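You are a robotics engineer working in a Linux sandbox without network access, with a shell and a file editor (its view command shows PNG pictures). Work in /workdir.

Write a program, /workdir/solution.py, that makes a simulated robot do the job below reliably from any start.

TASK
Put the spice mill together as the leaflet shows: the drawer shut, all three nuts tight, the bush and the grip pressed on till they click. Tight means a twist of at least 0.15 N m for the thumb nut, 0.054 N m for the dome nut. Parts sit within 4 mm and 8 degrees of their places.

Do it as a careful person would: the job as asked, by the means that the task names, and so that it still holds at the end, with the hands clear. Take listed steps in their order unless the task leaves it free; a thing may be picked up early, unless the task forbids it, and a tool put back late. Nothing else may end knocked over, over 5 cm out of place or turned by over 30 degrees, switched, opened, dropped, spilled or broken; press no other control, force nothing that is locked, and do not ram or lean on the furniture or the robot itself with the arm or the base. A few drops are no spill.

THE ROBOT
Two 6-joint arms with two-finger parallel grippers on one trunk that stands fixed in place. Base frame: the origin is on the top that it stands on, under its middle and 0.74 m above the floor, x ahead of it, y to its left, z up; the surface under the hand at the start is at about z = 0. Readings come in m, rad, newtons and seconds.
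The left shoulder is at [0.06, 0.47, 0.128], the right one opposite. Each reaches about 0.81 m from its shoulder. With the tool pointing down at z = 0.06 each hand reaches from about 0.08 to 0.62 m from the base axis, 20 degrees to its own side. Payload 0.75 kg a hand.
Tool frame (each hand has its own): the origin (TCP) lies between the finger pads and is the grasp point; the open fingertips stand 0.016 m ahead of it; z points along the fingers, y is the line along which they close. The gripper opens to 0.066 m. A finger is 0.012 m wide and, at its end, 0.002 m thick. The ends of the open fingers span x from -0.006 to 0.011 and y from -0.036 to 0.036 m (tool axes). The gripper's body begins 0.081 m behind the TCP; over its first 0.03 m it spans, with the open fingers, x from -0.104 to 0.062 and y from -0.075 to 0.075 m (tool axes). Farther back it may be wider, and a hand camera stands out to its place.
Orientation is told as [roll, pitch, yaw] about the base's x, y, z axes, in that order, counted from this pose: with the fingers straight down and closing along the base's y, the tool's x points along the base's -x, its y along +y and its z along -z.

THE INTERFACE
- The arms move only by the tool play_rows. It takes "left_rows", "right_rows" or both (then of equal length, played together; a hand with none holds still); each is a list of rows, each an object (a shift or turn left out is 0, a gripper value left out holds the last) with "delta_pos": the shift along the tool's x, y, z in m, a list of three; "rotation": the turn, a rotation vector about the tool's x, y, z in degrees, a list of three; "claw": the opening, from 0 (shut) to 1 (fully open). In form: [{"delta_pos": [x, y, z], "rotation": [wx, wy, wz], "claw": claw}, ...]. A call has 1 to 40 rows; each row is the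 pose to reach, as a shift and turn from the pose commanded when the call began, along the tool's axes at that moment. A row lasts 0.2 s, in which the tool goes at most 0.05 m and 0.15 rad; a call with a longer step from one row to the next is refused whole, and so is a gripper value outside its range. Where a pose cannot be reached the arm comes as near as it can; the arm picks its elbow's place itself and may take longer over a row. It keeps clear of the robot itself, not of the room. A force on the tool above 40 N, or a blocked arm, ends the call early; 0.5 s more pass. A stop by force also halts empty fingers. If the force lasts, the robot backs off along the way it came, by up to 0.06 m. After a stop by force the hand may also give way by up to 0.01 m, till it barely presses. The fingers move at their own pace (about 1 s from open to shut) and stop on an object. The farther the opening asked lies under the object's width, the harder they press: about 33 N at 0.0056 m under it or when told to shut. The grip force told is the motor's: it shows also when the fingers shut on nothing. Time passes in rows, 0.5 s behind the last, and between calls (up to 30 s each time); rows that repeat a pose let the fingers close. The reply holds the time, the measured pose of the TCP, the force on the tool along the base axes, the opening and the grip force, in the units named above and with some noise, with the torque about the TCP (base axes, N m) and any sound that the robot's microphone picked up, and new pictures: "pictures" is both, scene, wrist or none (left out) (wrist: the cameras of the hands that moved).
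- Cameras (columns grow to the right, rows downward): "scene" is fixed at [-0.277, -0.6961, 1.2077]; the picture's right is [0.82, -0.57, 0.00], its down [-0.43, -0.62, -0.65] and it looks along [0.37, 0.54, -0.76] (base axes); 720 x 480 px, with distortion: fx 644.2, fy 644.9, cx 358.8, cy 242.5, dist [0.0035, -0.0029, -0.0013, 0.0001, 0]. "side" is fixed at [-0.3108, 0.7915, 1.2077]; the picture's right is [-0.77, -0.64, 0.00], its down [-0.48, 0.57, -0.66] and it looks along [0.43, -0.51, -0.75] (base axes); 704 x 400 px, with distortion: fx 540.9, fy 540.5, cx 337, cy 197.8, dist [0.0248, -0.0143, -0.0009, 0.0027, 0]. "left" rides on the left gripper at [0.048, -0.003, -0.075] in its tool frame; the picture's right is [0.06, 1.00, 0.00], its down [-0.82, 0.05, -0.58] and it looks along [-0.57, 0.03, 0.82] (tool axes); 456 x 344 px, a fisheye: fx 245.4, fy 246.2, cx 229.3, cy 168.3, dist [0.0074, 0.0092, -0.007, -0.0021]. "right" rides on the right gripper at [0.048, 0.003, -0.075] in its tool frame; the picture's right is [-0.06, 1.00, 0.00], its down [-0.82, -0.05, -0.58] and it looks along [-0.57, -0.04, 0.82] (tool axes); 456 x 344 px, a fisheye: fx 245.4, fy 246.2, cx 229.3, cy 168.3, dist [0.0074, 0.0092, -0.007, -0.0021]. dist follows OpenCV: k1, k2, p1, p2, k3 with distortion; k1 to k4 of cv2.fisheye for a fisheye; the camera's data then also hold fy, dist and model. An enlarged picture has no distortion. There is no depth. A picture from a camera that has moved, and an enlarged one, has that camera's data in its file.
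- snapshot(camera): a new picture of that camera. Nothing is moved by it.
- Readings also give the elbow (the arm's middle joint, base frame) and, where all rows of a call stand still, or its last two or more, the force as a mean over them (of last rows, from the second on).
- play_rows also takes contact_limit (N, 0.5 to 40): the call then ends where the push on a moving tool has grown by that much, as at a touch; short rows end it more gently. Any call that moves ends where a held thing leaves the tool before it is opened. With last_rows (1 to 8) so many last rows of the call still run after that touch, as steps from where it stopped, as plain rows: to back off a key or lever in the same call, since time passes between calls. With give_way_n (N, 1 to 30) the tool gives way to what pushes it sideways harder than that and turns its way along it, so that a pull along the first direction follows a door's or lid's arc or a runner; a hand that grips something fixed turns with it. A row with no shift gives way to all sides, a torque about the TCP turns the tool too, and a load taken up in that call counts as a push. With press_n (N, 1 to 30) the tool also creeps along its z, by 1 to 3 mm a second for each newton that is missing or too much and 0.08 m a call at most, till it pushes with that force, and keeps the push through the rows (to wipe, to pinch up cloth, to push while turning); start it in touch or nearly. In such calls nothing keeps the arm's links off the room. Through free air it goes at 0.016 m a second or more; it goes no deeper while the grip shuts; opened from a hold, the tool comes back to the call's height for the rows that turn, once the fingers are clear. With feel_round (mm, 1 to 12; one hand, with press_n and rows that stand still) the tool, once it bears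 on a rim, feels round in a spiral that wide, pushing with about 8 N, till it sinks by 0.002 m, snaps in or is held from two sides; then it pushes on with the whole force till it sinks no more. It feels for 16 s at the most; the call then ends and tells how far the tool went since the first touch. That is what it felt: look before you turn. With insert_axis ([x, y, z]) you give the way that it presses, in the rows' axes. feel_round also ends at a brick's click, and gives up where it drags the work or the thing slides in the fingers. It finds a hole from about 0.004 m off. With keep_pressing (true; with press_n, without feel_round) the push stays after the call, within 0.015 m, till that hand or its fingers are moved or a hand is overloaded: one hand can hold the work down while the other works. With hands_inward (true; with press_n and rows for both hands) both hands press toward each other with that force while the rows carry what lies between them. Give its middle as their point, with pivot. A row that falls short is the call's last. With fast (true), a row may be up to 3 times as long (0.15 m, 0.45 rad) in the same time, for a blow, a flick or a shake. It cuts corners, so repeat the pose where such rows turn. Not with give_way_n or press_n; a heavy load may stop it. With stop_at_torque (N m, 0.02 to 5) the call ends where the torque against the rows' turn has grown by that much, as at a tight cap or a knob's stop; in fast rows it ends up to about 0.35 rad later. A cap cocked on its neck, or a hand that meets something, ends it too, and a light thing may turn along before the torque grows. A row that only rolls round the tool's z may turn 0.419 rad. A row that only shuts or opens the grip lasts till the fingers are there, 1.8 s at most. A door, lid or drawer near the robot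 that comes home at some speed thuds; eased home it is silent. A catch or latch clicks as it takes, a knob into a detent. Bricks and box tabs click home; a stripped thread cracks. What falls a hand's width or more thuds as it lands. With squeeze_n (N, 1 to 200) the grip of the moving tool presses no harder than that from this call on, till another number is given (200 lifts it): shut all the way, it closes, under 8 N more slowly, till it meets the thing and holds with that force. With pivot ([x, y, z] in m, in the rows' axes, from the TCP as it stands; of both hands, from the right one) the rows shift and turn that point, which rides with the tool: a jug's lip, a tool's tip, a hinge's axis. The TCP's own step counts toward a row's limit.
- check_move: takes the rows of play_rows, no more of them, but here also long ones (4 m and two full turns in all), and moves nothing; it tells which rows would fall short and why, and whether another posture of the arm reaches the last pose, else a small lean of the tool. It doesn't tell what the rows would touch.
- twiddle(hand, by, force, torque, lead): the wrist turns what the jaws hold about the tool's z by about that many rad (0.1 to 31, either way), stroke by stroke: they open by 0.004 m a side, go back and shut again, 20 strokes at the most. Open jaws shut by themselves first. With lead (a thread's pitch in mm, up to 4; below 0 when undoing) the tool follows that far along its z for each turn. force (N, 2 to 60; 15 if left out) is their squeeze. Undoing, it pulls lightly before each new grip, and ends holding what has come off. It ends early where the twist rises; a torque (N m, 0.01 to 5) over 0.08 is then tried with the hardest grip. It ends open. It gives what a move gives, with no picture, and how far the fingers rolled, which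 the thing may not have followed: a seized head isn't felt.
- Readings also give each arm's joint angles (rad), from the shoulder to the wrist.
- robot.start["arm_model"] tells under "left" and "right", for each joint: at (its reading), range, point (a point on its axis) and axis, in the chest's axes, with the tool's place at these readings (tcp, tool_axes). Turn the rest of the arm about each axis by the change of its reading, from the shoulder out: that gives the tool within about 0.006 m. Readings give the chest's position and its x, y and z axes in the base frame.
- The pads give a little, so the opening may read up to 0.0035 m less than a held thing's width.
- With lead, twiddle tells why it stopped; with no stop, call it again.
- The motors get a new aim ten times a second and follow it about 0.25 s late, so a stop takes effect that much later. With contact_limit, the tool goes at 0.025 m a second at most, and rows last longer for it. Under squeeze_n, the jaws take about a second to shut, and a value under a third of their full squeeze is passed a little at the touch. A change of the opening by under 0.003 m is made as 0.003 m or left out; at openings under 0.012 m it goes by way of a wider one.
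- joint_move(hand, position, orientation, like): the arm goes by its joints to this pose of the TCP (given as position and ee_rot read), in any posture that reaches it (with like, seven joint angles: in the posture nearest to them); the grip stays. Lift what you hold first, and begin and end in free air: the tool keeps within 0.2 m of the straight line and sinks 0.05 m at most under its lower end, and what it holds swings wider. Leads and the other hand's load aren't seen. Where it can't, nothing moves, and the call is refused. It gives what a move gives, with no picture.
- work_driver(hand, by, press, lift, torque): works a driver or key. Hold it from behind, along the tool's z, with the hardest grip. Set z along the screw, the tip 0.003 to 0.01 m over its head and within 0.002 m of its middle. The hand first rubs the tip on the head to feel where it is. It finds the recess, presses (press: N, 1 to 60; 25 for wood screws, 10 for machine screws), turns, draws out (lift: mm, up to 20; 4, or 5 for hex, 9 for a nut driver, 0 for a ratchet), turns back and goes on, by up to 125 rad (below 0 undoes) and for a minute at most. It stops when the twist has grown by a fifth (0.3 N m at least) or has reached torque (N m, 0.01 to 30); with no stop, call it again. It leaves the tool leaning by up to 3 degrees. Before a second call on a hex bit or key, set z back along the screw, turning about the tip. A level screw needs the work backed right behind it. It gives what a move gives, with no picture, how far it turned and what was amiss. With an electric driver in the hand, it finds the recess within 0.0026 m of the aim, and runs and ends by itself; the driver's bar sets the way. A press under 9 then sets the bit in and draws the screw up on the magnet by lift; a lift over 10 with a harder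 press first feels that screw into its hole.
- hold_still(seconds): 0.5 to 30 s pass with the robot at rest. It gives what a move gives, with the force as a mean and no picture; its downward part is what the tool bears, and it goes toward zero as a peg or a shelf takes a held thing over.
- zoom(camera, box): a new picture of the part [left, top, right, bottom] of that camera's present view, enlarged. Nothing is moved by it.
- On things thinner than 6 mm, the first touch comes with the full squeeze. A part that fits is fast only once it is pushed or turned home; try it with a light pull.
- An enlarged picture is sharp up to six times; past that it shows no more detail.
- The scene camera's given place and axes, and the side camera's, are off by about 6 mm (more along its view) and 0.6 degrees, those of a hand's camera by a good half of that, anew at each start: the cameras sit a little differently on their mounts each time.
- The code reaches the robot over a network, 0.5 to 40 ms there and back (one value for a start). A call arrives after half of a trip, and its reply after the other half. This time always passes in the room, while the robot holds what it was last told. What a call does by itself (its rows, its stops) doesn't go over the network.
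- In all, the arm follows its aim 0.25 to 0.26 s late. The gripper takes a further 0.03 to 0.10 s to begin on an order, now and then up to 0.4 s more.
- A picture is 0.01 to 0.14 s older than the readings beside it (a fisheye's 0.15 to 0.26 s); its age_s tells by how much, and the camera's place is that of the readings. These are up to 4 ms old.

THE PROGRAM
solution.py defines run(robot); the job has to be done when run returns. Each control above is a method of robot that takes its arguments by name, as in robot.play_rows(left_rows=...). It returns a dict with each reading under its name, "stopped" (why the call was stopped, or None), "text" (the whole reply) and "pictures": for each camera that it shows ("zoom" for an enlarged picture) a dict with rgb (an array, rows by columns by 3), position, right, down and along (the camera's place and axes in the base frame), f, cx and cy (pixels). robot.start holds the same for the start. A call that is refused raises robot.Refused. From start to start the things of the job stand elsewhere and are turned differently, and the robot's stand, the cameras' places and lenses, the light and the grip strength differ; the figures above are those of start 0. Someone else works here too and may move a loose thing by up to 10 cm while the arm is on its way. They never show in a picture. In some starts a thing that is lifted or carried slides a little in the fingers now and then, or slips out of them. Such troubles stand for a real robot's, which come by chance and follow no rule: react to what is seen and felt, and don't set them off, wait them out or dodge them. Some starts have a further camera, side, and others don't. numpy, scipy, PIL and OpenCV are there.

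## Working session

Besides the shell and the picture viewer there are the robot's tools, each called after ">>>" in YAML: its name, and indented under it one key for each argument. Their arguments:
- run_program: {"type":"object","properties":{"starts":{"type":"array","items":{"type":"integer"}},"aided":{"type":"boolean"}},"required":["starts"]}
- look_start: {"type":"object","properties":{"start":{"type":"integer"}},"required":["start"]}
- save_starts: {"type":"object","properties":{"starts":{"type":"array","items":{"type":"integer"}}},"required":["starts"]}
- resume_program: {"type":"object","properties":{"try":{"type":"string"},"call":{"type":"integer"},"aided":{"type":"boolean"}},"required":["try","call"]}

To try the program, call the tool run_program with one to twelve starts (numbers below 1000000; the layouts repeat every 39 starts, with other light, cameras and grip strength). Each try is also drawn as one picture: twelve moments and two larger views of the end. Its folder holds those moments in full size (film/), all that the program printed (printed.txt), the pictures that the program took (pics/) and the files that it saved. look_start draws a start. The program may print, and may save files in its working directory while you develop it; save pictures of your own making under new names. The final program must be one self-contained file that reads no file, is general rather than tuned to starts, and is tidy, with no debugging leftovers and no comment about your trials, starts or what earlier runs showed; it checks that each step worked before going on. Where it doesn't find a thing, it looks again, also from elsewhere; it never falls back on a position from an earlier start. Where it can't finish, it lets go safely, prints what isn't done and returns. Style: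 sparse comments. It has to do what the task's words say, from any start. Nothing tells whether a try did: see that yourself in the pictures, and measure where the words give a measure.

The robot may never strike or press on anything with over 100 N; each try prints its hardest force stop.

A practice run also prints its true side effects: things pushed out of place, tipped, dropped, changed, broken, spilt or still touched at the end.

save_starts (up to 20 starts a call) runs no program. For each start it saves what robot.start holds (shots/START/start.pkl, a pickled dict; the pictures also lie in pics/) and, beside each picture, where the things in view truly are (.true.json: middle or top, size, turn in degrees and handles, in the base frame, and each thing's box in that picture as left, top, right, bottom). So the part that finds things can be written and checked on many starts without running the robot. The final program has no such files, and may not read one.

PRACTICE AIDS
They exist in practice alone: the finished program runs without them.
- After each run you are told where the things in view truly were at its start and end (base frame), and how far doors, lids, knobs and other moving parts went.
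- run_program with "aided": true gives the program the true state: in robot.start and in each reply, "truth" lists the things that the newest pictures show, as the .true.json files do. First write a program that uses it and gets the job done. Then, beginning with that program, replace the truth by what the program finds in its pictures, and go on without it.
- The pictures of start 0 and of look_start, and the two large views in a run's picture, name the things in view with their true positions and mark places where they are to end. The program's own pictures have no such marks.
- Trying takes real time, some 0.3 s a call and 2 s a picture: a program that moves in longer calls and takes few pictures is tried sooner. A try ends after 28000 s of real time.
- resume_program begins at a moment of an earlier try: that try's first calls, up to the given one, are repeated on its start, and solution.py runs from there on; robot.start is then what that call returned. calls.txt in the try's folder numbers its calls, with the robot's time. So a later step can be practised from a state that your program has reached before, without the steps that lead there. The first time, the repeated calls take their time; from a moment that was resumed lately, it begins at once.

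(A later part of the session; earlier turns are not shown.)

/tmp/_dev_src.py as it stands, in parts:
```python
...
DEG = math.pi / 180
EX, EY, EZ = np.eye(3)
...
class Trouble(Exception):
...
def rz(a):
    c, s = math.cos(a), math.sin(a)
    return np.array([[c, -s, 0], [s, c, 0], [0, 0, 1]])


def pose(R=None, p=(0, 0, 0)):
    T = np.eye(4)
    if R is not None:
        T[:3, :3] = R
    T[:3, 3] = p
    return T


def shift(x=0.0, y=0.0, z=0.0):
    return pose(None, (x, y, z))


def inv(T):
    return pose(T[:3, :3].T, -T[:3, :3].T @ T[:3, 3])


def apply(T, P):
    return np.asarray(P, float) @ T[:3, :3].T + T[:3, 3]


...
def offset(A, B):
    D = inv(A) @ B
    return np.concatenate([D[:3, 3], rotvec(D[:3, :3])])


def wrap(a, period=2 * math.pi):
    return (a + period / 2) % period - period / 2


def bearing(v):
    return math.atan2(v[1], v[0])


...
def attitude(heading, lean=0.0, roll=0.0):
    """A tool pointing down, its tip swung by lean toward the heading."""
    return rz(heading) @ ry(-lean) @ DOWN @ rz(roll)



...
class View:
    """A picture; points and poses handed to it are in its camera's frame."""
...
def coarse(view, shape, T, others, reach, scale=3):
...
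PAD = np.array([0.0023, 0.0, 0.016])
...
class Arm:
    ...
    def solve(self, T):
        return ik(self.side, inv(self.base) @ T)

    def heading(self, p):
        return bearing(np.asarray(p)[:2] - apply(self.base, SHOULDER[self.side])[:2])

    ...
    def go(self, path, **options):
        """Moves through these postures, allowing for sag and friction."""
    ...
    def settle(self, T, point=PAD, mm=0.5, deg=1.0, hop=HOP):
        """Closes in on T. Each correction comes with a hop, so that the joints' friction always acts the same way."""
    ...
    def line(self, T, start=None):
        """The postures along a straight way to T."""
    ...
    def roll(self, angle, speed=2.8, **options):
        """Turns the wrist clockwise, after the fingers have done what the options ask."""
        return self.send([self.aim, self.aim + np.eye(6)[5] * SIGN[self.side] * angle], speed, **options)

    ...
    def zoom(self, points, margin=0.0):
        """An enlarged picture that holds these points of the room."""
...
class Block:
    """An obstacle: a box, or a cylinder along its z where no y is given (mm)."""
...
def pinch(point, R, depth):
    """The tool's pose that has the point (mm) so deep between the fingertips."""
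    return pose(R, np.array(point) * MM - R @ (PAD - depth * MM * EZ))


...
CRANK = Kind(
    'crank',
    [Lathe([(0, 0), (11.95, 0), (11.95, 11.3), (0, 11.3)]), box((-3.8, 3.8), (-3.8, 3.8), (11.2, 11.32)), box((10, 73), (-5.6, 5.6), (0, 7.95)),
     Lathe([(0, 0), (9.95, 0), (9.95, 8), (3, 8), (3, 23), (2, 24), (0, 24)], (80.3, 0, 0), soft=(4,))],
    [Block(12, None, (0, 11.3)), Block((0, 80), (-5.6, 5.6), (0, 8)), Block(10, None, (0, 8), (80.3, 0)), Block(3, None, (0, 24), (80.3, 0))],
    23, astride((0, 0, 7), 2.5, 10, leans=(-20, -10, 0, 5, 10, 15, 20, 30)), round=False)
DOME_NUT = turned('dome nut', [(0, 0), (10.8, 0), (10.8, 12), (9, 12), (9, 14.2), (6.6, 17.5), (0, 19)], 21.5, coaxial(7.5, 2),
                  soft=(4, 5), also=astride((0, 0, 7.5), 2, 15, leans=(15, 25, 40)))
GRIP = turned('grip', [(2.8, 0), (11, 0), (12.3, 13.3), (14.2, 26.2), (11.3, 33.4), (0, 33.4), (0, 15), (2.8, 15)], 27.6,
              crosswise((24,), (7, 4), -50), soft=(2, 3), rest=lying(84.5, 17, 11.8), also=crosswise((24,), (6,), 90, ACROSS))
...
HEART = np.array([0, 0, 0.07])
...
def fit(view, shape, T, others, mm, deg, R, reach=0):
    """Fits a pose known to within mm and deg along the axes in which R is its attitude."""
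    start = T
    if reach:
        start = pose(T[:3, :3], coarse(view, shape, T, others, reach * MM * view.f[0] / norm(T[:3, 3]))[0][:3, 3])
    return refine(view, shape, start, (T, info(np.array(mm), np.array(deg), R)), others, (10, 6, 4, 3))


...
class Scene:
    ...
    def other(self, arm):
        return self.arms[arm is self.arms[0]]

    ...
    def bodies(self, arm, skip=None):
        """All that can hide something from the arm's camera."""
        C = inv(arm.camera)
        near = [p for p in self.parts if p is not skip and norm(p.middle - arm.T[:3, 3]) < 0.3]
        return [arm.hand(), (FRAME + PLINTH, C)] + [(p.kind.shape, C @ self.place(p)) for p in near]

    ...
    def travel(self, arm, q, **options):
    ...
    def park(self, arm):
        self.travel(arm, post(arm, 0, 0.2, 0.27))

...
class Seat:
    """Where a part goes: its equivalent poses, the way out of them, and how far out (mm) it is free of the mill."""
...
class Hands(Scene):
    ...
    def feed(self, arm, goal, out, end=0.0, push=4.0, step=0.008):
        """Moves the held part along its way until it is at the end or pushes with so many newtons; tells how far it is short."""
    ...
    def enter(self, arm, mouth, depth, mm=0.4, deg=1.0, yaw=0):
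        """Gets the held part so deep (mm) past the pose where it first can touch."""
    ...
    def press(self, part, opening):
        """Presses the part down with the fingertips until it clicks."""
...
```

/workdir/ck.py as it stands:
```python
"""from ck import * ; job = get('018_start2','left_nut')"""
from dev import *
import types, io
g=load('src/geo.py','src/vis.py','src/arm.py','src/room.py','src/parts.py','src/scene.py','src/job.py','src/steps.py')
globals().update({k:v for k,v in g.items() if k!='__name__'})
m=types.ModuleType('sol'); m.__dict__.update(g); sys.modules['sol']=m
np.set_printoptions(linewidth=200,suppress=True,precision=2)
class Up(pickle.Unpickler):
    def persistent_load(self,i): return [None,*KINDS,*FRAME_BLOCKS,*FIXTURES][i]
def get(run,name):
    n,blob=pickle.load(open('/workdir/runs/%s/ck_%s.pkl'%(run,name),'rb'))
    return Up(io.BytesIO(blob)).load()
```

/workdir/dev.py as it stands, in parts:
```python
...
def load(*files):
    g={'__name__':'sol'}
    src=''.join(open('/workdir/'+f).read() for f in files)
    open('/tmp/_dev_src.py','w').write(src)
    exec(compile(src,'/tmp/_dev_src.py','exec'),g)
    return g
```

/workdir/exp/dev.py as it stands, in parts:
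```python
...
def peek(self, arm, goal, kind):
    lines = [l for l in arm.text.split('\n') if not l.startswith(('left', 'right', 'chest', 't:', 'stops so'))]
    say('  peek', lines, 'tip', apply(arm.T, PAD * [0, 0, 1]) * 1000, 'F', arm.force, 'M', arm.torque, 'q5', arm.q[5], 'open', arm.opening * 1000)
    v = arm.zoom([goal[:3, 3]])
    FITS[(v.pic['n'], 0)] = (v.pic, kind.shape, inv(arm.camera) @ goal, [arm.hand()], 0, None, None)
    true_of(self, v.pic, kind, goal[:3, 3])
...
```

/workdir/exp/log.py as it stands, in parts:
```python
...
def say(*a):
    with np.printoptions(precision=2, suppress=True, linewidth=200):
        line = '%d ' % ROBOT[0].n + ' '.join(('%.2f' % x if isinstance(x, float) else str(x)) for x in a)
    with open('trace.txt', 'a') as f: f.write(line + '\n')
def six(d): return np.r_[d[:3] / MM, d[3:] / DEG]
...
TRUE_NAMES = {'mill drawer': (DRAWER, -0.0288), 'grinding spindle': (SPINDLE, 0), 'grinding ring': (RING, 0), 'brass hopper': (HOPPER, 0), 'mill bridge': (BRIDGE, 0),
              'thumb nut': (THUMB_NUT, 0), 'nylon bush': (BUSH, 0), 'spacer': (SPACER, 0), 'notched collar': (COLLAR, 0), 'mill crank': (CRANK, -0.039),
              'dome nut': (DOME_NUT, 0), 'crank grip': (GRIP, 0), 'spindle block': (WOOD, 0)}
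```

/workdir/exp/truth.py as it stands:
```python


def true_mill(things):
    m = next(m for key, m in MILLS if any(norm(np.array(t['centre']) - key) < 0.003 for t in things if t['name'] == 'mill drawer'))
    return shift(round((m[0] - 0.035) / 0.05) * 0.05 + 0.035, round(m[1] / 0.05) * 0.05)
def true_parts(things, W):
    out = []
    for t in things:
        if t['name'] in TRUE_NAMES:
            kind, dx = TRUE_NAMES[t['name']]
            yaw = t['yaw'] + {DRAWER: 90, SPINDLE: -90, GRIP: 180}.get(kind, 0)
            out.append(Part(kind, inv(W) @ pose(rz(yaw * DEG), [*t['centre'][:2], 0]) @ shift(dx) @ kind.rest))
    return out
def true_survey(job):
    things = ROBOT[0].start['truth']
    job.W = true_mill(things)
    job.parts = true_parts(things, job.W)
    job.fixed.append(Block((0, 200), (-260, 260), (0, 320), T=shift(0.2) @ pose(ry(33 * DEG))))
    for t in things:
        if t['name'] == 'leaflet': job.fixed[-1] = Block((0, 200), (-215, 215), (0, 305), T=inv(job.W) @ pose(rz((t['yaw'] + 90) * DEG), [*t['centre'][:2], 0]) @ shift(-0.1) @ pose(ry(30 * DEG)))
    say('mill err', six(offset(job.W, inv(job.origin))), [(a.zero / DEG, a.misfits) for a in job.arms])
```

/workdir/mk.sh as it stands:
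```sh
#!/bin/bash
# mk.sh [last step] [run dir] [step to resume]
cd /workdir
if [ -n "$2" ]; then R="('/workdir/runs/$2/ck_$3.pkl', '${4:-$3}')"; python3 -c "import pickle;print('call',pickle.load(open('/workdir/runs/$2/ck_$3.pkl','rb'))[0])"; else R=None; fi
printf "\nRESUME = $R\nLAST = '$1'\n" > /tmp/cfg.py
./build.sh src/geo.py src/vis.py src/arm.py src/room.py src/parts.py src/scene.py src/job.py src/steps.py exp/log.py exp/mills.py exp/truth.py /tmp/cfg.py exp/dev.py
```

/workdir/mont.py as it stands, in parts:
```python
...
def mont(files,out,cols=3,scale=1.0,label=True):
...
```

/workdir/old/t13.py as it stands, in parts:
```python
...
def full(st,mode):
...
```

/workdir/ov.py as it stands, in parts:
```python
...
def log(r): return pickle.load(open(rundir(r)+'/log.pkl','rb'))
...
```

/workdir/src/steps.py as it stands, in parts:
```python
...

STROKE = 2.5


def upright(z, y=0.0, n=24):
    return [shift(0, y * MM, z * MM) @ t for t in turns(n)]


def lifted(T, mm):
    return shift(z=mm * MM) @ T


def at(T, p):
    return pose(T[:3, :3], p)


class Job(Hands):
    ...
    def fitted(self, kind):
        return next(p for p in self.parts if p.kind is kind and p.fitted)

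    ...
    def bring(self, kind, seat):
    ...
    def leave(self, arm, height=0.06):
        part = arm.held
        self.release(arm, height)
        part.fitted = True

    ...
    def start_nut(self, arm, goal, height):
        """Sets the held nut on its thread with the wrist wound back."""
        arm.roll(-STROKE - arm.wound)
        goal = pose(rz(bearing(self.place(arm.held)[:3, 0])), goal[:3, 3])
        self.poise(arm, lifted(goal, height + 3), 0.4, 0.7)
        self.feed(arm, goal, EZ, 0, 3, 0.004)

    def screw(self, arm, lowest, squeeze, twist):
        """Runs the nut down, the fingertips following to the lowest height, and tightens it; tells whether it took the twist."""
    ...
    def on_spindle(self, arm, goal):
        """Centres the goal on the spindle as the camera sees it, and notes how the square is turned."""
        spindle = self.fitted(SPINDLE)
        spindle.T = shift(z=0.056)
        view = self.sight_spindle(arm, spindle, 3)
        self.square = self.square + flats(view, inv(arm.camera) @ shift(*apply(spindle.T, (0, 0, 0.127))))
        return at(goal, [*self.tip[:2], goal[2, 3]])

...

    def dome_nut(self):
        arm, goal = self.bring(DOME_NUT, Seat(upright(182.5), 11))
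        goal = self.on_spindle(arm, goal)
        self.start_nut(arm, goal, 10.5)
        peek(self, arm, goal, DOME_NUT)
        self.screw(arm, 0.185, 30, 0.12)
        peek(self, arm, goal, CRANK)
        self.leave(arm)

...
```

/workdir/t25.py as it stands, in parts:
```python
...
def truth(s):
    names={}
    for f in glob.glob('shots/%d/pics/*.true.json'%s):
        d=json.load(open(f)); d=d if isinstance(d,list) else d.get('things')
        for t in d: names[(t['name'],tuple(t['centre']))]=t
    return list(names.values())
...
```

```bash
cd /workdir && cp -r src old/src_ctx4 && python3 - <<'E'
import re
p='src/steps.py'; s=open(p).read()
a=s.index("    def dome_nut(self):"); 
s=s[:a]+'''    def bar_crank(self, helper):
        """Puts the helper's shut fingers in the crank's way; tells the bearing at which the crank comes to rest."""
        crank, blocks, stops = bearing(self.fitted(CRANK).T[:3, 0]), self.blocks(helper) + SWEEP, []
        for swing, skew, lean in itertools.product(range(-75, 76, 15), (0, -25, 25), (60, 70, 80)):
            a = helper.heading(HEART) + math.pi + swing * DEG
            if abs(wrap(a - crank)) > 30 * DEG:
                T = pinch(rz(a) @ [80, 0, 0] + [0, 0, 172], attitude(a + math.pi + skew * DEG, lean * DEG), 10)
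                stops.append((self.cost(helper, [T, T @ shift(z=-0.04)], 0, blocks) + abs(skew) / 25, a, T))
        cost, a, T = min(stops, key=first)
        if cost == math.inf:
            raise Trouble('no way to hold the crank')
        self.travel(helper, helper.solve(T @ shift(z=-0.04)), claw=0)
        helper.go(helper.line(T), speed=0.5)
        helper.settle(T, PAD, 2, 3)
        return a + 10 * DEG

    def wind(self, arm, angle):
        """Turns the spindle clockwise by the dome nut."""
        while angle > 2 * DEG:
            arm.roll(-STROKE - arm.wound, claw=DOME_NUT.width + 0.008)
            start = arm.wound
            arm.roll(min(angle, 2 * STROKE), 1.0, claw=0, squeeze_n=10, rest=1)
            angle -= arm.wound - start

    def dome_nut(self):
        arm, goal = self.bring(DOME_NUT, Seat(upright(183.5), 10))
        goal = self.on_spindle(arm, goal)
        helper = self.other(arm)
        rest = self.bar_crank(helper)
        say('  bar', rest / DEG)
        self.start_nut(arm, goal, 9.5)
        peek(self, arm, goal, DOME_NUT)
        self.screw(arm, 0.1855, 12, 0.1)
        peek(self, arm, goal, CRANK)
        helper.go(helper.line(helper.T @ shift(z=-0.04)), speed=0.5)
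        self.park(helper)
        self.wind(arm, (rest + math.pi / 2) % (2 * math.pi))
        self.fitted(CRANK).T = pose(rz(-math.pi / 2), (0, 0, 0.1715))
        self.leave(arm)
        peek(self, arm, self.fitted(CRANK).T, CRANK)

    def sight_pin(self, arm):
        crank = self.fitted(CRANK)
        view = arm.zoom(apply(crank.T, crank.kind.points), 0.01)
        C, others = inv(arm.camera), self.bodies(arm, crank)
        guesses = sorted((crank.T @ pose(rz(a * DEG)) for a in range(-12, 13, 3)), key=lambda T: -coarse(view, CRANK.shape, C @ T, others, 6)[1])
        T, _, score = max((fit(view, CRANK.shape, C @ T, others, (1, 1, 0.5), (0.5, 0.5, 5), T[:3, :3]) for T in guesses[:2]), key=lambda f: f[2])
        say('  pin', score, six(offset(crank.T, arm.camera @ T)))
        crank.T = arm.camera @ T
        return apply(crank.T, (0.0803, 0, 0.008))

    def grip(self):
        arm, goal = self.bring(GRIP, Seat(upright(180, -80.3), 16))
        goal = at(goal, self.sight_pin(arm))
        self.enter(arm, lifted(goal, 16), 8, 0.4, 1.5)
        self.feed(arm, goal, EZ)
        self.leave(arm)
        self.press(self.fitted(GRIP), 0)
        peek(self, arm, goal, GRIP)

    STEPS = ['drawer', 'spindle', 'ring', 'hopper', 'bridge', 'left_nut', 'right_nut', 'bush', 'spacer', 'collar', 'crank', 'dome_nut', 'grip']
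'''
s=s.replace("STROKE = 2.5\n","STROKE = 2.5\nSWEEP = [Block(45, None, (185, 280)), Block(122, None, (275, 350)), Block(60, None, (350, 450))]\n")
open(p,'w').write(s)
E
./mk.sh x 025_start35 dome_nut; cat runs/025_start35/calls.txt | sed -n '1,3p;520,526p' | cut -c1-150
```

```text
call 524
1 0.8 s joint_move
2 1.5 s joint_move
3 3.8 s play_rows
520 652.4 s play_rows
521 653.1 s play_rows
522 654.0 s play_rows
523 655.5 s play_rows
524 655.5 s zoom
525 660.9 s play_rows
526 664.0 s play_rows
```

>>> resume_program:
  try: "025_start35"
  call: 524
  aided: true

```text
start 35: the program ran to its end; ended at 889 s after 149 calls; force stops 0; side effects: none; picture: runs/026_start35/film.png
truly, at the start (base frame, m): mill drawer middle [0.216, 0.336, 0.021], turned -79.0 degrees; grinding spindle middle [0.052, 0.226, 0.01], turned -103.0 degrees; grinding ring middle [0.296, 0.453, 0.01], turned -26.0 degrees; brass hopper middle [0.342, 0.198, 0.018], turned -180.0 degrees; mill bridge middle [0.126, 0.606, 0.006], turned -165.0 degrees; spacer middle [0.333, -0.121, 0.006], turned 78.0 degrees; notched collar middle [0.196, -0.017, 0.005], turned -142.0 degrees; mill crank middle [0.25, -0.109, 0.012], turned -157.0 degrees; thumb nut middle [0.084, -0.037, 0.007], turned 41.0 degrees; thumb nut middle [0.364, -0.177, 0.007], turned 149.0 degrees; nylon bush middle [0.344, 0.05, 0.009], turned -5.0 degrees; dome nut middle [0.29, -0.306, 0.01], turned -165.0 degrees; crank grip middle [0.386, -0.08, 0.013], turned 64.0 degrees; leaflet middle [0.525, 0.265, 0.133], turned -98.0 degrees; spindle block middle [0.345, 0.35, 0.011], turned -90.0 degrees; cumin jar middle [0.615, -0.52, 0.046], turned -58.0 degrees
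truly, at the end (base frame, m): mill drawer middle [0.213, 0.15, 0.033], turned -90.0 degrees; grinding spindle middle [0.235, 0.15, 0.126], turned 91.0 degrees; grinding ring middle [0.235, 0.149, 0.097], turned -167.0 degrees; brass hopper middle [0.235, 0.149, 0.112], turned -14.0 degrees; mill bridge middle [0.235, 0.149, 0.137], turned -90.0 degrees; notched collar middle [0.236, 0.149, 0.167], turned -113.0 degrees; mill crank middle [0.236, 0.11, 0.181], turned -89.0 degrees; thumb nut middle [0.235, 0.212, 0.147], turned -174.0 degrees; thumb nut middle [0.235, 0.088, 0.147], turned 71.0 degrees; nylon bush middle [0.235, 0.149, 0.143], turned 48.0 degrees; dome nut middle [0.236, 0.149, 0.193], turned -20.0 degrees; crank grip middle [0.237, 0.068, 0.192], turned -48.0 degrees; leaflet middle [0.535, 0.263, 0.133], turned -95.0 degrees; spindle block middle [0.345, 0.35, 0.011], turned -90.0 degrees; cumin jar middle [0.615, -0.52, 0.046], turned -58.0 degrees; oregano jar middle [0.625, -0.41, 0.046], turned -76.0 degrees
```

```bash
cd /workdir && grep -v -E "settle|\[\('" runs/026_start35/trace.txt | cut -c1-230
```

```text
524 == dome_nut t 655.50
524   plan dome nut 2.0s right relay 0.00 [  55. -456.] [ -88.36 -178.95] lean [0, 0]
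527   sight dome nut 0.49 [ 0.8  -0.02  0.01  0.    0.01  0.02]
539   feed 1 left 1.25 [ 0.4   0.88  0.25 -0.27 -0.08  0.45] F [-1.3 -1.9  8. ]
543   TRUE dome nut [ -89. -179.   10.] -71.00 0 [0.0, 0.019] 
543        mine [ -87.97 -178.03    9.75]
543   plan dome nut 0.7s left final 0.00 [ -87.96 -178.07] [0. 0.] lean [0, 0]
546   sight dome nut 0.16 [ 1.46 -2.39 -0.01 -0.    0.   -2.64]
557   hold 0.21 open 20.00 [ 0.1   0.07 -0.   -0.14 -0.87 -0.  ]
558   tip 0.19 [ -0.24   0.25 193.  ] 32 [32.0]
560   bar 233.64
568   feed 2 left 9.63 [ 0.14 -0.28  9.63 -0.32  0.41  0.14] F [ 0.8 -2.3  7.3]
568   peek [] tip [  0.15   0.75 194.78] F [ 0.8 -2.3  7.3] M [0.13 0.09 0.03] q5 2.54 open 20.20
569   TRUE dome nut [ -0.  -1. 199.] 12.00 0 [0.19, 0.209] 
571   roll True 2.50 M -0.01 F [ 0.4 -0.8  2.5] tip [ -1.39   0.22 193.84] 20.40
576   roll True 2.49 M -0.02 F [ 0.2  0.1 -0.1] tip [ -1.31   0.12 192.65] 20.60
580   roll True 2.49 M -0.01 F [-0.4 -1.1  0.6] tip [ -1.21  -0.36 193.25] 20.60
584   roll True 2.49 M 0.00 F [ 0.9 -1.   0.1] tip [ -1.11  -0.18 192.75] 20.60
588   roll True 2.49 M 0.07 F [ 0.4 -0.8  0.2] tip [ -0.67  -0.08 192.56] 20.60
592   roll True 2.49 M 0.03 F [-0.1 -0.3 -0.3] tip [ -0.7    0.01 191.64] 20.40
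596   roll True 2.49 M 0.01 F [ 0.  -1.3  0.7] tip [ -0.59  -0.42 190.95] 20.60
599 STOP play_rows stopped in row 27 (left hand): the torque grew by the amount asked; the commanded pose is now the measured one
601   roll False 2.00 M 0.02 F [ 2.3 -2.1  1. ] tip [  8.16   0.51 189.78] 17.80
604   roll True 0.99 M 0.03 F [-2.5 -1.1  1.7] tip [  2.32  -1.8  190.13] 20.40
607 STOP play_rows stopped in row 18 (left hand): the torque grew by the amount asked; the commanded pose is now the measured one
609   roll False 0.27 M -0.04 F [-0.7 -0.4 -1.8] tip [  2.47  -2.2  189.64] 21.30
611 STOP play_rows stopped in row 7 (left hand): the torque grew by the amount asked; the commanded pose is now the measured one
613   roll False 0.23 M 0.00 F [ 0.2  0.5 -0.3] tip [  1.71  -2.15 189.73] 20.40
613   peek [] tip [  1.71  -2.15 189.73] F [ 0.2  0.5 -0.3] M [-0.1  -0.03  0.  ] q5 -0.23 open 20.40
614   TRUE mill crank [-25. -30. 184.] -133.00 1 [0.171, 0.196] 
619   roll True 2.50 M 0.00 F [-0.2  1.9 -0.4] tip [  1.26  -2.38 190.35] 20.40
622   roll True -1.84 M 0.02 F [-0.9  0.1 -0.4] tip [  1.19  -2.81 190.26] 20.60
626   TRUE dome nut [  1.  -2. 194.] -27.00 1 [0.184, 0.204] 
626        mine [  0.74  -2.77 198.1 ]
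626   peek [] tip [  1.34  -2.54 249.26] F [-1.6  3.  -2.8] M [-0.12 -0.07 -0.01] q5 1.84 open 29.50
627   TRUE mill crank [  3. -41. 183.] -87.00 1 [0.17, 0.197] 
627 == grip t 835.40
627   plan grip 1.3s right final 1.67 [ 158.42 -214.79] [  0.  -80.3] lean [25, 60]
630   sight grip 0.46 [ 0.4  -0.81 -3.13 -0.61  0.16 -0.05]
643   hold 0.20 open 26.50 [ 0.57 -0.4  -0.55 -0.07  0.66 -0.  ]
644   pin 0.11 [ 0.16  0.16 -0.01 -0.05  0.02  3.17]
644   enter [  4.61 -80.34 195.45]
651   feed 2 left -1.83 [ 2.94  1.14 -9.83  0.33 -0.03  0.64] F [1.9 0.4 3.4]
653   feed 2 left -2.96 [ 2.61  1.55 -2.96  0.66  0.31  0.44] F [2.4 0.1 5.8]
657   TRUE crank grip [ 10. -82. 195.] -44.00 3 [0.177, 0.213] 
657        mine [  7.48 -81.29 193.19]
660   sight grip 0.18 [ 3.91  0.94  0.    0.    0.   -0.06]
667   press 10 [ 1.2 -1.6  4.2] [ 3.99 -2.8  -3.42]
668   press 17 [-0.4 -2.2  9.8] [ 2.85 -3.3  -4.91]
669   press 24 [ 1.8 -6.3 16.8] [ 0.69 -4.24 -7.07]
670     heard: snap
670   press 30 [ 2.6 -7.4 25. ] [-0.5  -5.05 -9.  ]
671     heard: snap
672   peek [] tip [  15.8  -612.87  254.52] F [2.7 0.7 1.1] M [ 0.06 -0.11  0.  ] q5 -0.00 open 35.40
673   TRUE crank grip [  2. -82. 192.] -48.00 4 [0.174, 0.211] 
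673 == end t 888.70
```

View /workdir/runs/026_start35/film.png

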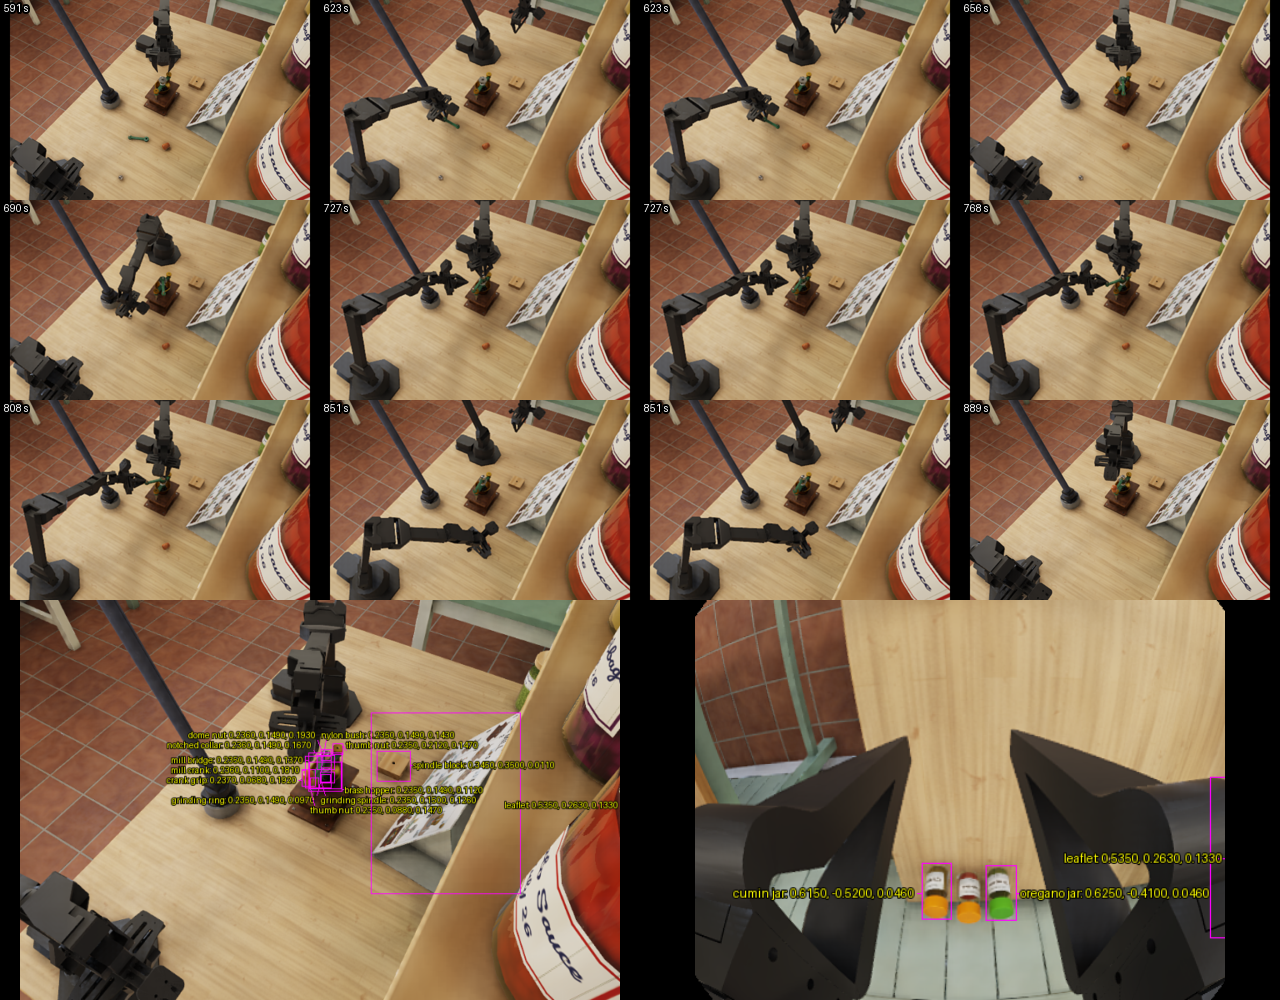

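```bash
cd /workdir && cat exp/e5.py dev.py mont.py ov.py; python3 - <<'E'
import pickle,collections
for r in ('010_start2','016_start0'):
    try:
        L=pickle.load(open('/workdir/runs/%s/log.pkl'%r,'rb'))
        print(collections.Counter(l['tag'] for l in L)); print({l['tag']:list(l) for l in L})
    except Exception as e: print(r,e)
E
```

```text
def run(robot):
    arms = [Arm(robot, s) for s in ('left', 'right')]
    things = [t for t in robot.start['truth'] if 'jar' not in t['name'] and t['name'] != 'leaflet']
    LOG.append(dict(tag='truth', things=robot.start['truth']))
    mill = next(np.array(m) for key, m in MILLS if any(norm(np.array(t['centre']) - key) < 0.003 for t in things if t['name'] == 'mill drawer'))
    def at(arm, hd, r, z, lean=0):
        hd = hd * DEG * SIGN[arm.side]
        return ik(arm.side, pose(attitude(hd, lean * DEG), [*(SHOULDER[arm.side][:2] + r * np.array([math.cos(hd), math.sin(hd)])), z]))
    for arm in arms:
        arm.go([at(arm, 0, 0.2, 0.28)])
    for arm in arms:
        done = set()
        for hd, r, z in ((-35, 0.19, 0.28), (10, 0.19, 0.28), (50, 0.19, 0.28), (90, 0.19, 0.28), (85, 0.38, 0.26), (45, 0.42, 0.26), (5, 0.42, 0.26)):
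            arm.go([at(arm, hd, r, z)], rest=2)
            v = arm.snapshot(); rec(arm, v, 'survey')
            for i, t in enumerate(things):
                P = apply(inv(arm.camera), [t['centre']]); px = v.pixels(P)[0]
                if i not in done and 50 < px[0] < 406 and 20 < px[1] < (200 if abs(px[0] - 228) < 70 else 135) and (t['centre'][1] * SIGN[arm.side] < 0.05):
                    done.add(i)
                    rec(arm, arm.zoom([t['centre']], max(t['size']) / 2 + 0.025), 'part', thing=t)
        c = mill + [0, 0, 0.07]
        for daz, slant, dist, roll in ((0, 50, 0.32, 0), (-25, 45, 0.3, 0.3), (25, 45, 0.3, -0.3), (0, 65, 0.33, 0), (0, 30, 0.28, 0)):
            q = ik(arm.side, arm.gaze(c, heading(arm.side, c) + daz * DEG, slant * DEG, dist, roll))
            if q is None: continue
            arm.go([q], rest=2)
            rec(arm, arm.snapshot(), 'snap')
            rec(arm, arm.zoom([c], 0.135), 'mill')
        arm.go([at(arm, 20, 0.22, 0.28), at(arm, -10, 0.2, 0.28)])
    dump()
import sys,os,pickle,glob,json,time
def load(*files):
    g={'__name__':'sol'}
    src=''.join(open('/workdir/'+f).read() for f in files)
    open('/tmp/_dev_src.py','w').write(src)
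    exec(compile(src,'/tmp/_dev_src.py','exec'),g)
    return g
import sys
from PIL import Image, ImageDraw
def mont(files,out,cols=3,scale=1.0,label=True):
    ims=[Image.open(f).convert('RGB') if isinstance(f,str) else Image.fromarray(f) for f in files]
    if scale!=1: ims=[i.resize((int(i.width*scale),int(i.height*scale)),Image.LANCZOS) for i in ims]
    w=max(i.width for i in ims); h=max(i.height for i in ims)
    cols=min(cols,len(ims))
    W=Image.new('RGB',(w*cols,h*((len(ims)+cols-1)//cols)))
    d=ImageDraw.Draw(W)
    for k,i in enumerate(ims):
        W.paste(i,((k%cols)*w,(k//cols)*h))
        if label: d.text(((k%cols)*w+3,(k//cols)*h+3),files[k].split('/')[-1] if isinstance(files[k],str) else str(k),fill=(255,0,255))
    W.save(out)
if __name__=='__main__':
    mont(sys.argv[4:],sys.argv[1],int(sys.argv[2]),float(sys.argv[3]))
"""ov.py run n1 n2 ... : overlays of logged fits (no n: list)"""
from dev import *
import types
from mont import mont
g=load('src/geo.py','src/vis.py','src/arm.py','src/room.py','src/parts.py','src/scene.py','src/job.py','src/steps.py')
globals().update({k:v for k,v in g.items() if k!='__name__'})
m=types.ModuleType('sol'); m.__dict__.update(g); sys.modules['sol']=m
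np.set_printoptions(linewidth=200,suppress=True,precision=2)
_vi=View.__init__
def _vinit(self,pic): _vi(self,pic); self.pic=pic
View.__init__=_vinit
def rundir(r): return sorted(glob.glob('/workdir/runs/'+r+'*'),key=len)[0] if not os.path.exists('/workdir/runs/'+r) else '/workdir/runs/'+r
def fits(r): return pickle.load(open(rundir(r)+'/fits.pkl','rb'))
def log(r): return pickle.load(open(rundir(r)+'/log.pkl','rb'))
def draw(pic,items,scale=1,gamma=0.8):
    v=View(pic); im=cv2.resize((255*(v.rgb/255.)**gamma).astype(np.uint8),None,fx=scale,fy=scale,interpolation=cv2.INTER_CUBIC)
    for shape,T,o in items:
        try: P,px,n,ol,idx=v.outline(shape,T,o,7)
        except Exception: continue
        for p,k in zip(px,ol): cv2.circle(im,(int(((p[0]+.5)*scale-.5)*16),int(((p[1]+.5)*scale-.5)*16)),12,(255,0,255) if k else (0,255,255),-1,cv2.LINE_AA,4)
    return im
def show(spec,scale=1):
    r,ns=spec.split(':'); F=fits(r); out=[]
    for n in map(int,ns.split(',')):
        fs=[f for k,f in F.items() if k[0]==n]
        im=draw(fs[0][0],[f[1:4] for f in fs],scale); cv2.putText(im,'%s:%d %s'%(r[-7:],n,' '.join('%.2f'%f[4] for f in fs)),(4,16),0,0.5,(255,0,0),1); out.append(im)
    return out
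if __name__=='__main__':
    if ':' not in sys.argv[1]: print([(k[0],round(float(f[4]),2)) for k,f in fits(sys.argv[1]).items()])
    else:
        sc=float(os.environ.get('S',0.8)); ims=[i for s in sys.argv[1:] for i in show(s,sc)]
        mont(ims,'v/a.png',int(os.environ.get('C',4)),1,False)
Counter({'move': 26, 'part': 18, 'survey': 14, 'snap': 8, 'mill': 8, 'truth': 1})
{'truth': ['tag', 'things'], 'move': ['tag', 'side', 'before', 'read', 'sent', 't', 'f', 'opening', 'stopped', 'zero'], 'survey': ['tag', 'side', 'read', 'opening', 'pic', 't'], 'part': ['tag', 'side', 'read', 'opening', 'pic', 't', 'thing'], 'snap': ['tag', 'side', 'read', 'opening', 'pic', 't'], 'mill': ['tag', 'side', 'read', 'opening', 'pic', 't']}
016_start0 No module named 'sol'
```

```bash
cd /workdir && python3 - <<'E'
import cv2,glob,numpy as np
ims=[]
for s in (1,4,6,8,12,17,22,25,28,31,34,36):
    f=sorted(glob.glob('shots/%d/pics/*scene.png'%s))[0]
    im=cv2.resize(cv2.imread(f),(480,320),interpolation=cv2.INTER_AREA); cv2.putText(im,str(s),(4,18),0,0.6,(0,255,255),2); ims.append(im)
cv2.imwrite('v/a.png',np.vstack([np.hstack(ims[i:i+3]) for i in range(0,12,3)]))
E
```

```text
(no output)
```

View /workdir/v/a.png

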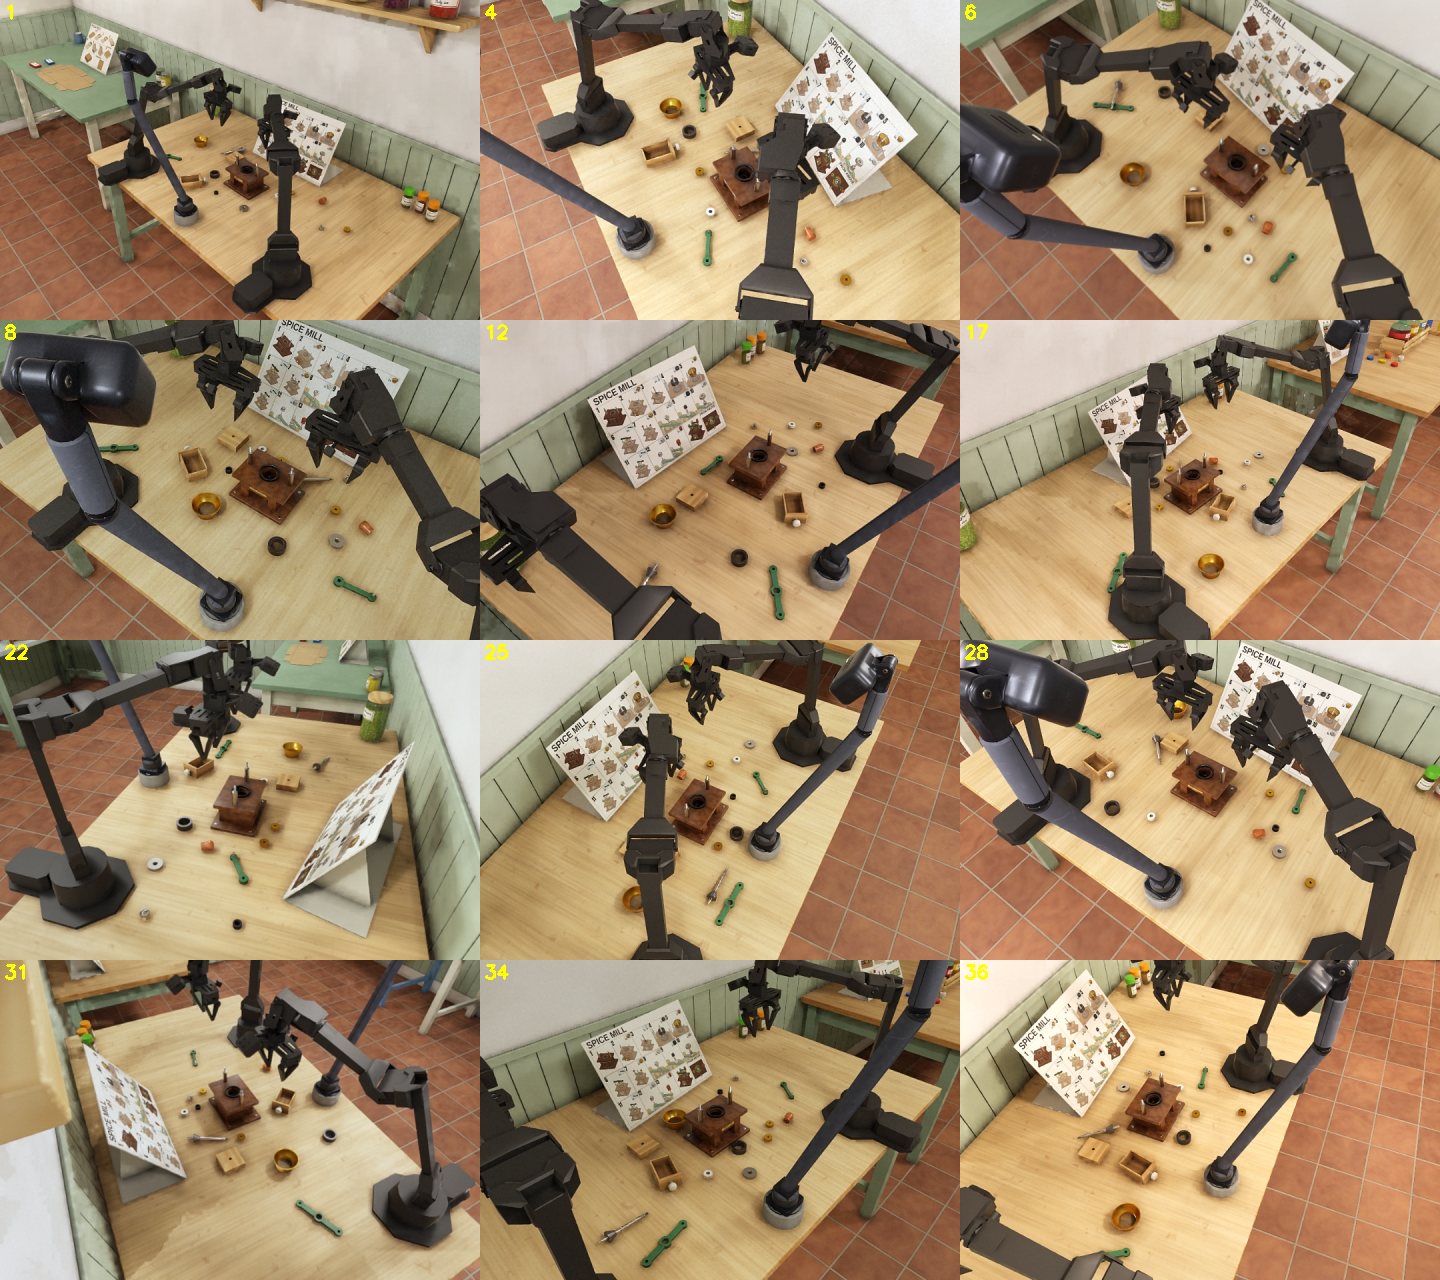

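```bash
cd /workdir && python3 - <<'E'
import pickle,numpy as np
from mont import mont
L=pickle.load(open('runs/010_start13/log.pkl','rb'))
S=[l['pic']['rgb'] for l in L if l['tag']=='survey']
mont(S[:7]+S[9:11],'v/a.png',3,1)
E
```

```text
(no output)
```

View /workdir/v/a.png

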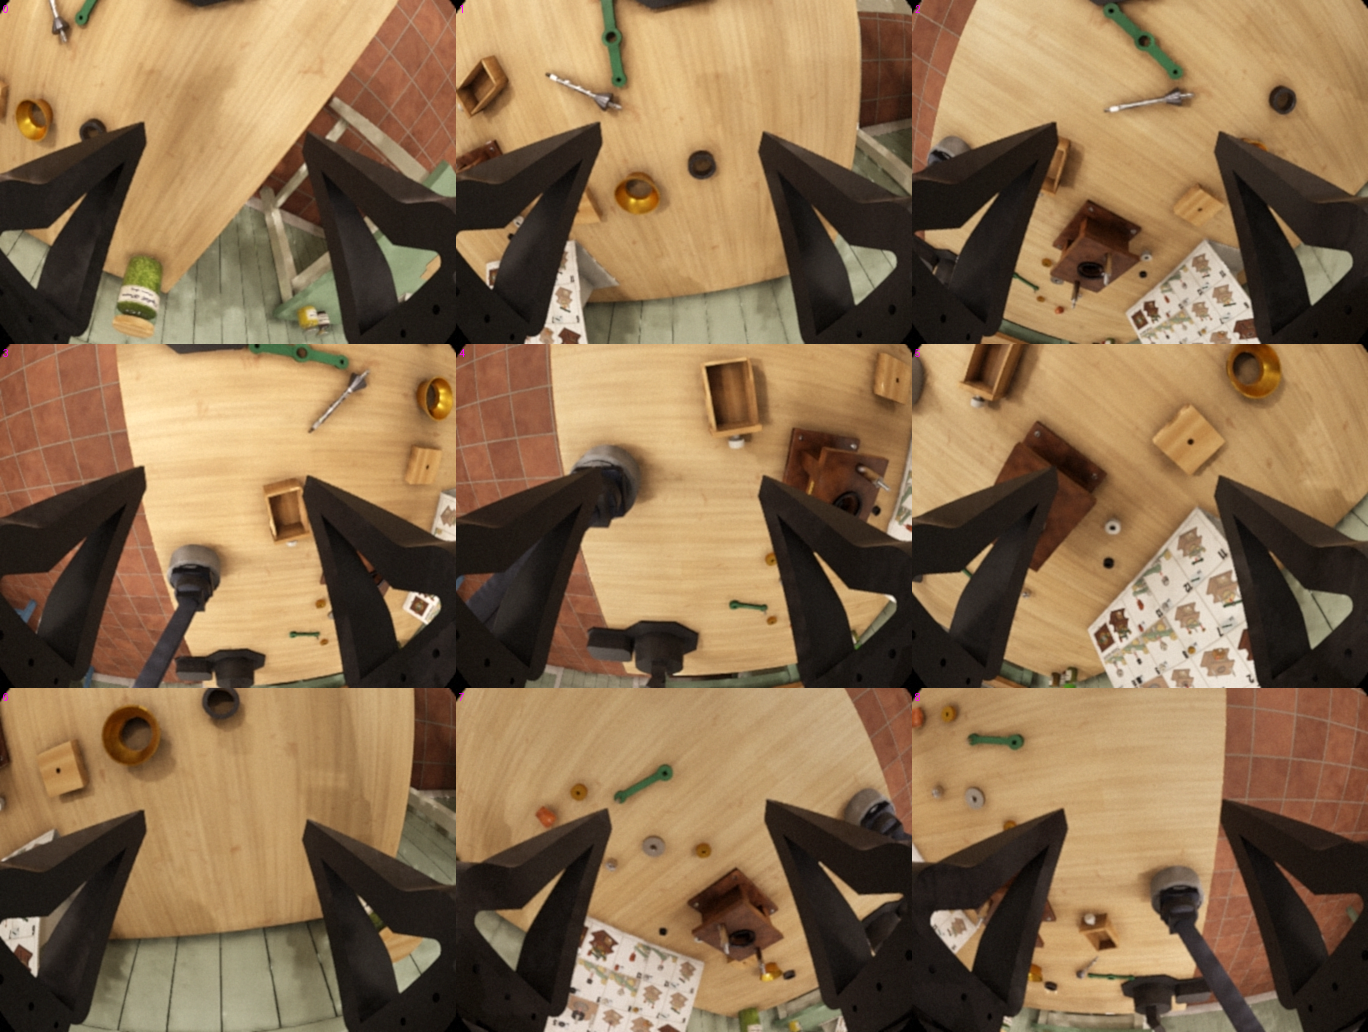

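```bash
cd /workdir && cat > t30.py <<'E'
from t25 import *
rows=[];P=[];others=collections.defaultdict(list)
for s in range(39):
    things=truth(s); W=true_mill(things)
    for t in things:
        if t['name']=='leaflet': rows.append([s,*(np.array(t['centre'])-W[:3,3]),t['yaw'],*t['size']])
        elif t['name'] in TRUE_NAMES: P.append(t['centre'])
        else: others[t['name']].append(t['centre']+t['size'])
    n=collections.Counter(t['name'] for t in things)
    miss=[k for k in TRUE_NAMES if n[k]<(2 if k=='thumb nut' else 1)]
    if miss: print(s,miss,end='; ')
rows=np.array(rows); np.set_printoptions(precision=3); print(); print(len(rows),rows.min(0),rows.max(0))
print(np.min(P,0),np.max(P,0))
for k,v in others.items(): print(k,len(v),np.min(v,0),np.max(v,0))
P=np.array(P)
print('from shoulder',min(np.hypot(P[:,0]-.06,abs(P[:,1])-.47)),max(np.hypot(P[:,0]-.06,abs(P[:,1])-.47)))
im=np.full((350,760,3),255,np.uint8)
for p in P: cv2.circle(im,(int(380-p[1]*500),int(320-p[0]*500)),2,(0,0,0),-1)
for r in rows: 
    W=true_mill(truth(int(r[0]))); T=pose(rz((r[4]+90)*DEG),W[:3,3]+[r[1],r[2],0]); a,b=apply(T,[[-0.0965,.21,0],[-0.0965,-.21,0]])
    cv2.line(im,(int(380-a[1]*500),int(320-a[0]*500)),(int(380-b[1]*500),int(320-b[0]*500)),(255,0,0),1)
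for y in (.47,-.47): cv2.circle(im,(int(380-y*500),290),50,(0,0,255),1)
cv2.imwrite('v/a.png',im)
E
OMP_NUM_THREADS=1 python3 t30.py
```

```text
7 ['spindle block']; 12 ['spindle block']; 18 ['spindle block']; 27 ['spindle block']; 34 ['spindle block']; 36 ['spindle block']; 37 ['spindle block']; 
34 [   1.       0.272   -0.135    0.133 -104.       0.42     0.193    0.265] [ 38.      0.376   0.115   0.133 -77.      0.42    0.193   0.265]
[ 0.007 -0.538  0.005] [0.582 0.618 0.021]
split peas jar 6 [0.665 0.45  0.09  0.096 0.096 0.18 ] [0.715 0.65  0.09  0.096 0.096 0.18 ]
cumin jar 1 [ 0.615 -0.52   0.046  0.041  0.041  0.092] [ 0.615 -0.52   0.046  0.041  0.041  0.092]
from shoulder 0.14557815770231464 0.6270964838045259
```

View /workdir/v/a.png

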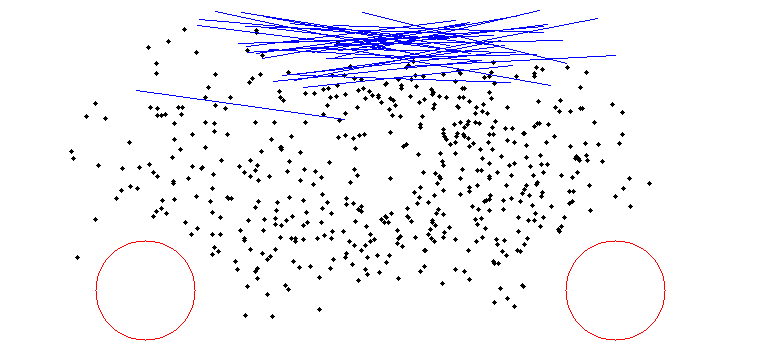

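```bash
cd /workdir && cat > t31.py <<'E'
from ov import *
ims=[]
for r,ks in (('010_start13',(1,5,9)),('010_start2',(2,5,12)),('010_start27',(2,5,9))):
    S=[l for l in log(r) if l['tag']=='survey']
    for k in ks:
        v=View(S[k]['pic'])
        im=cv2.GaussianBlur(v.log,(0,0),0.7)
        e=np.sqrt(sum((cv2.Sobel(im,-1,*d,scale=.125)**2).sum(2) for d in ((1,0),(0,1))))
        e=cv2.GaussianBlur(e,(0,0),2.5)
        o=v.rgb.copy()
        for th,c in ((0.02,(0,0,255)),(0.03,(0,255,0)),(0.045,(255,0,0))):
            cs,_=cv2.findContours((e>th).astype(np.uint8),cv2.RETR_LIST,cv2.CHAIN_APPROX_NONE); cv2.drawContours(o,cs,-1,c,1)
        ims.append(o); print(np.median(e[:100]).round(4),end=' ')
mont(ims,'v/a.png',3,1)
E
OMP_NUM_THREADS=1 python3 t31.py
```

```text
0.0161 0.018 0.0128 0.0166 0.0308 0.0126 0.0113 0.0137 0.0172 
```

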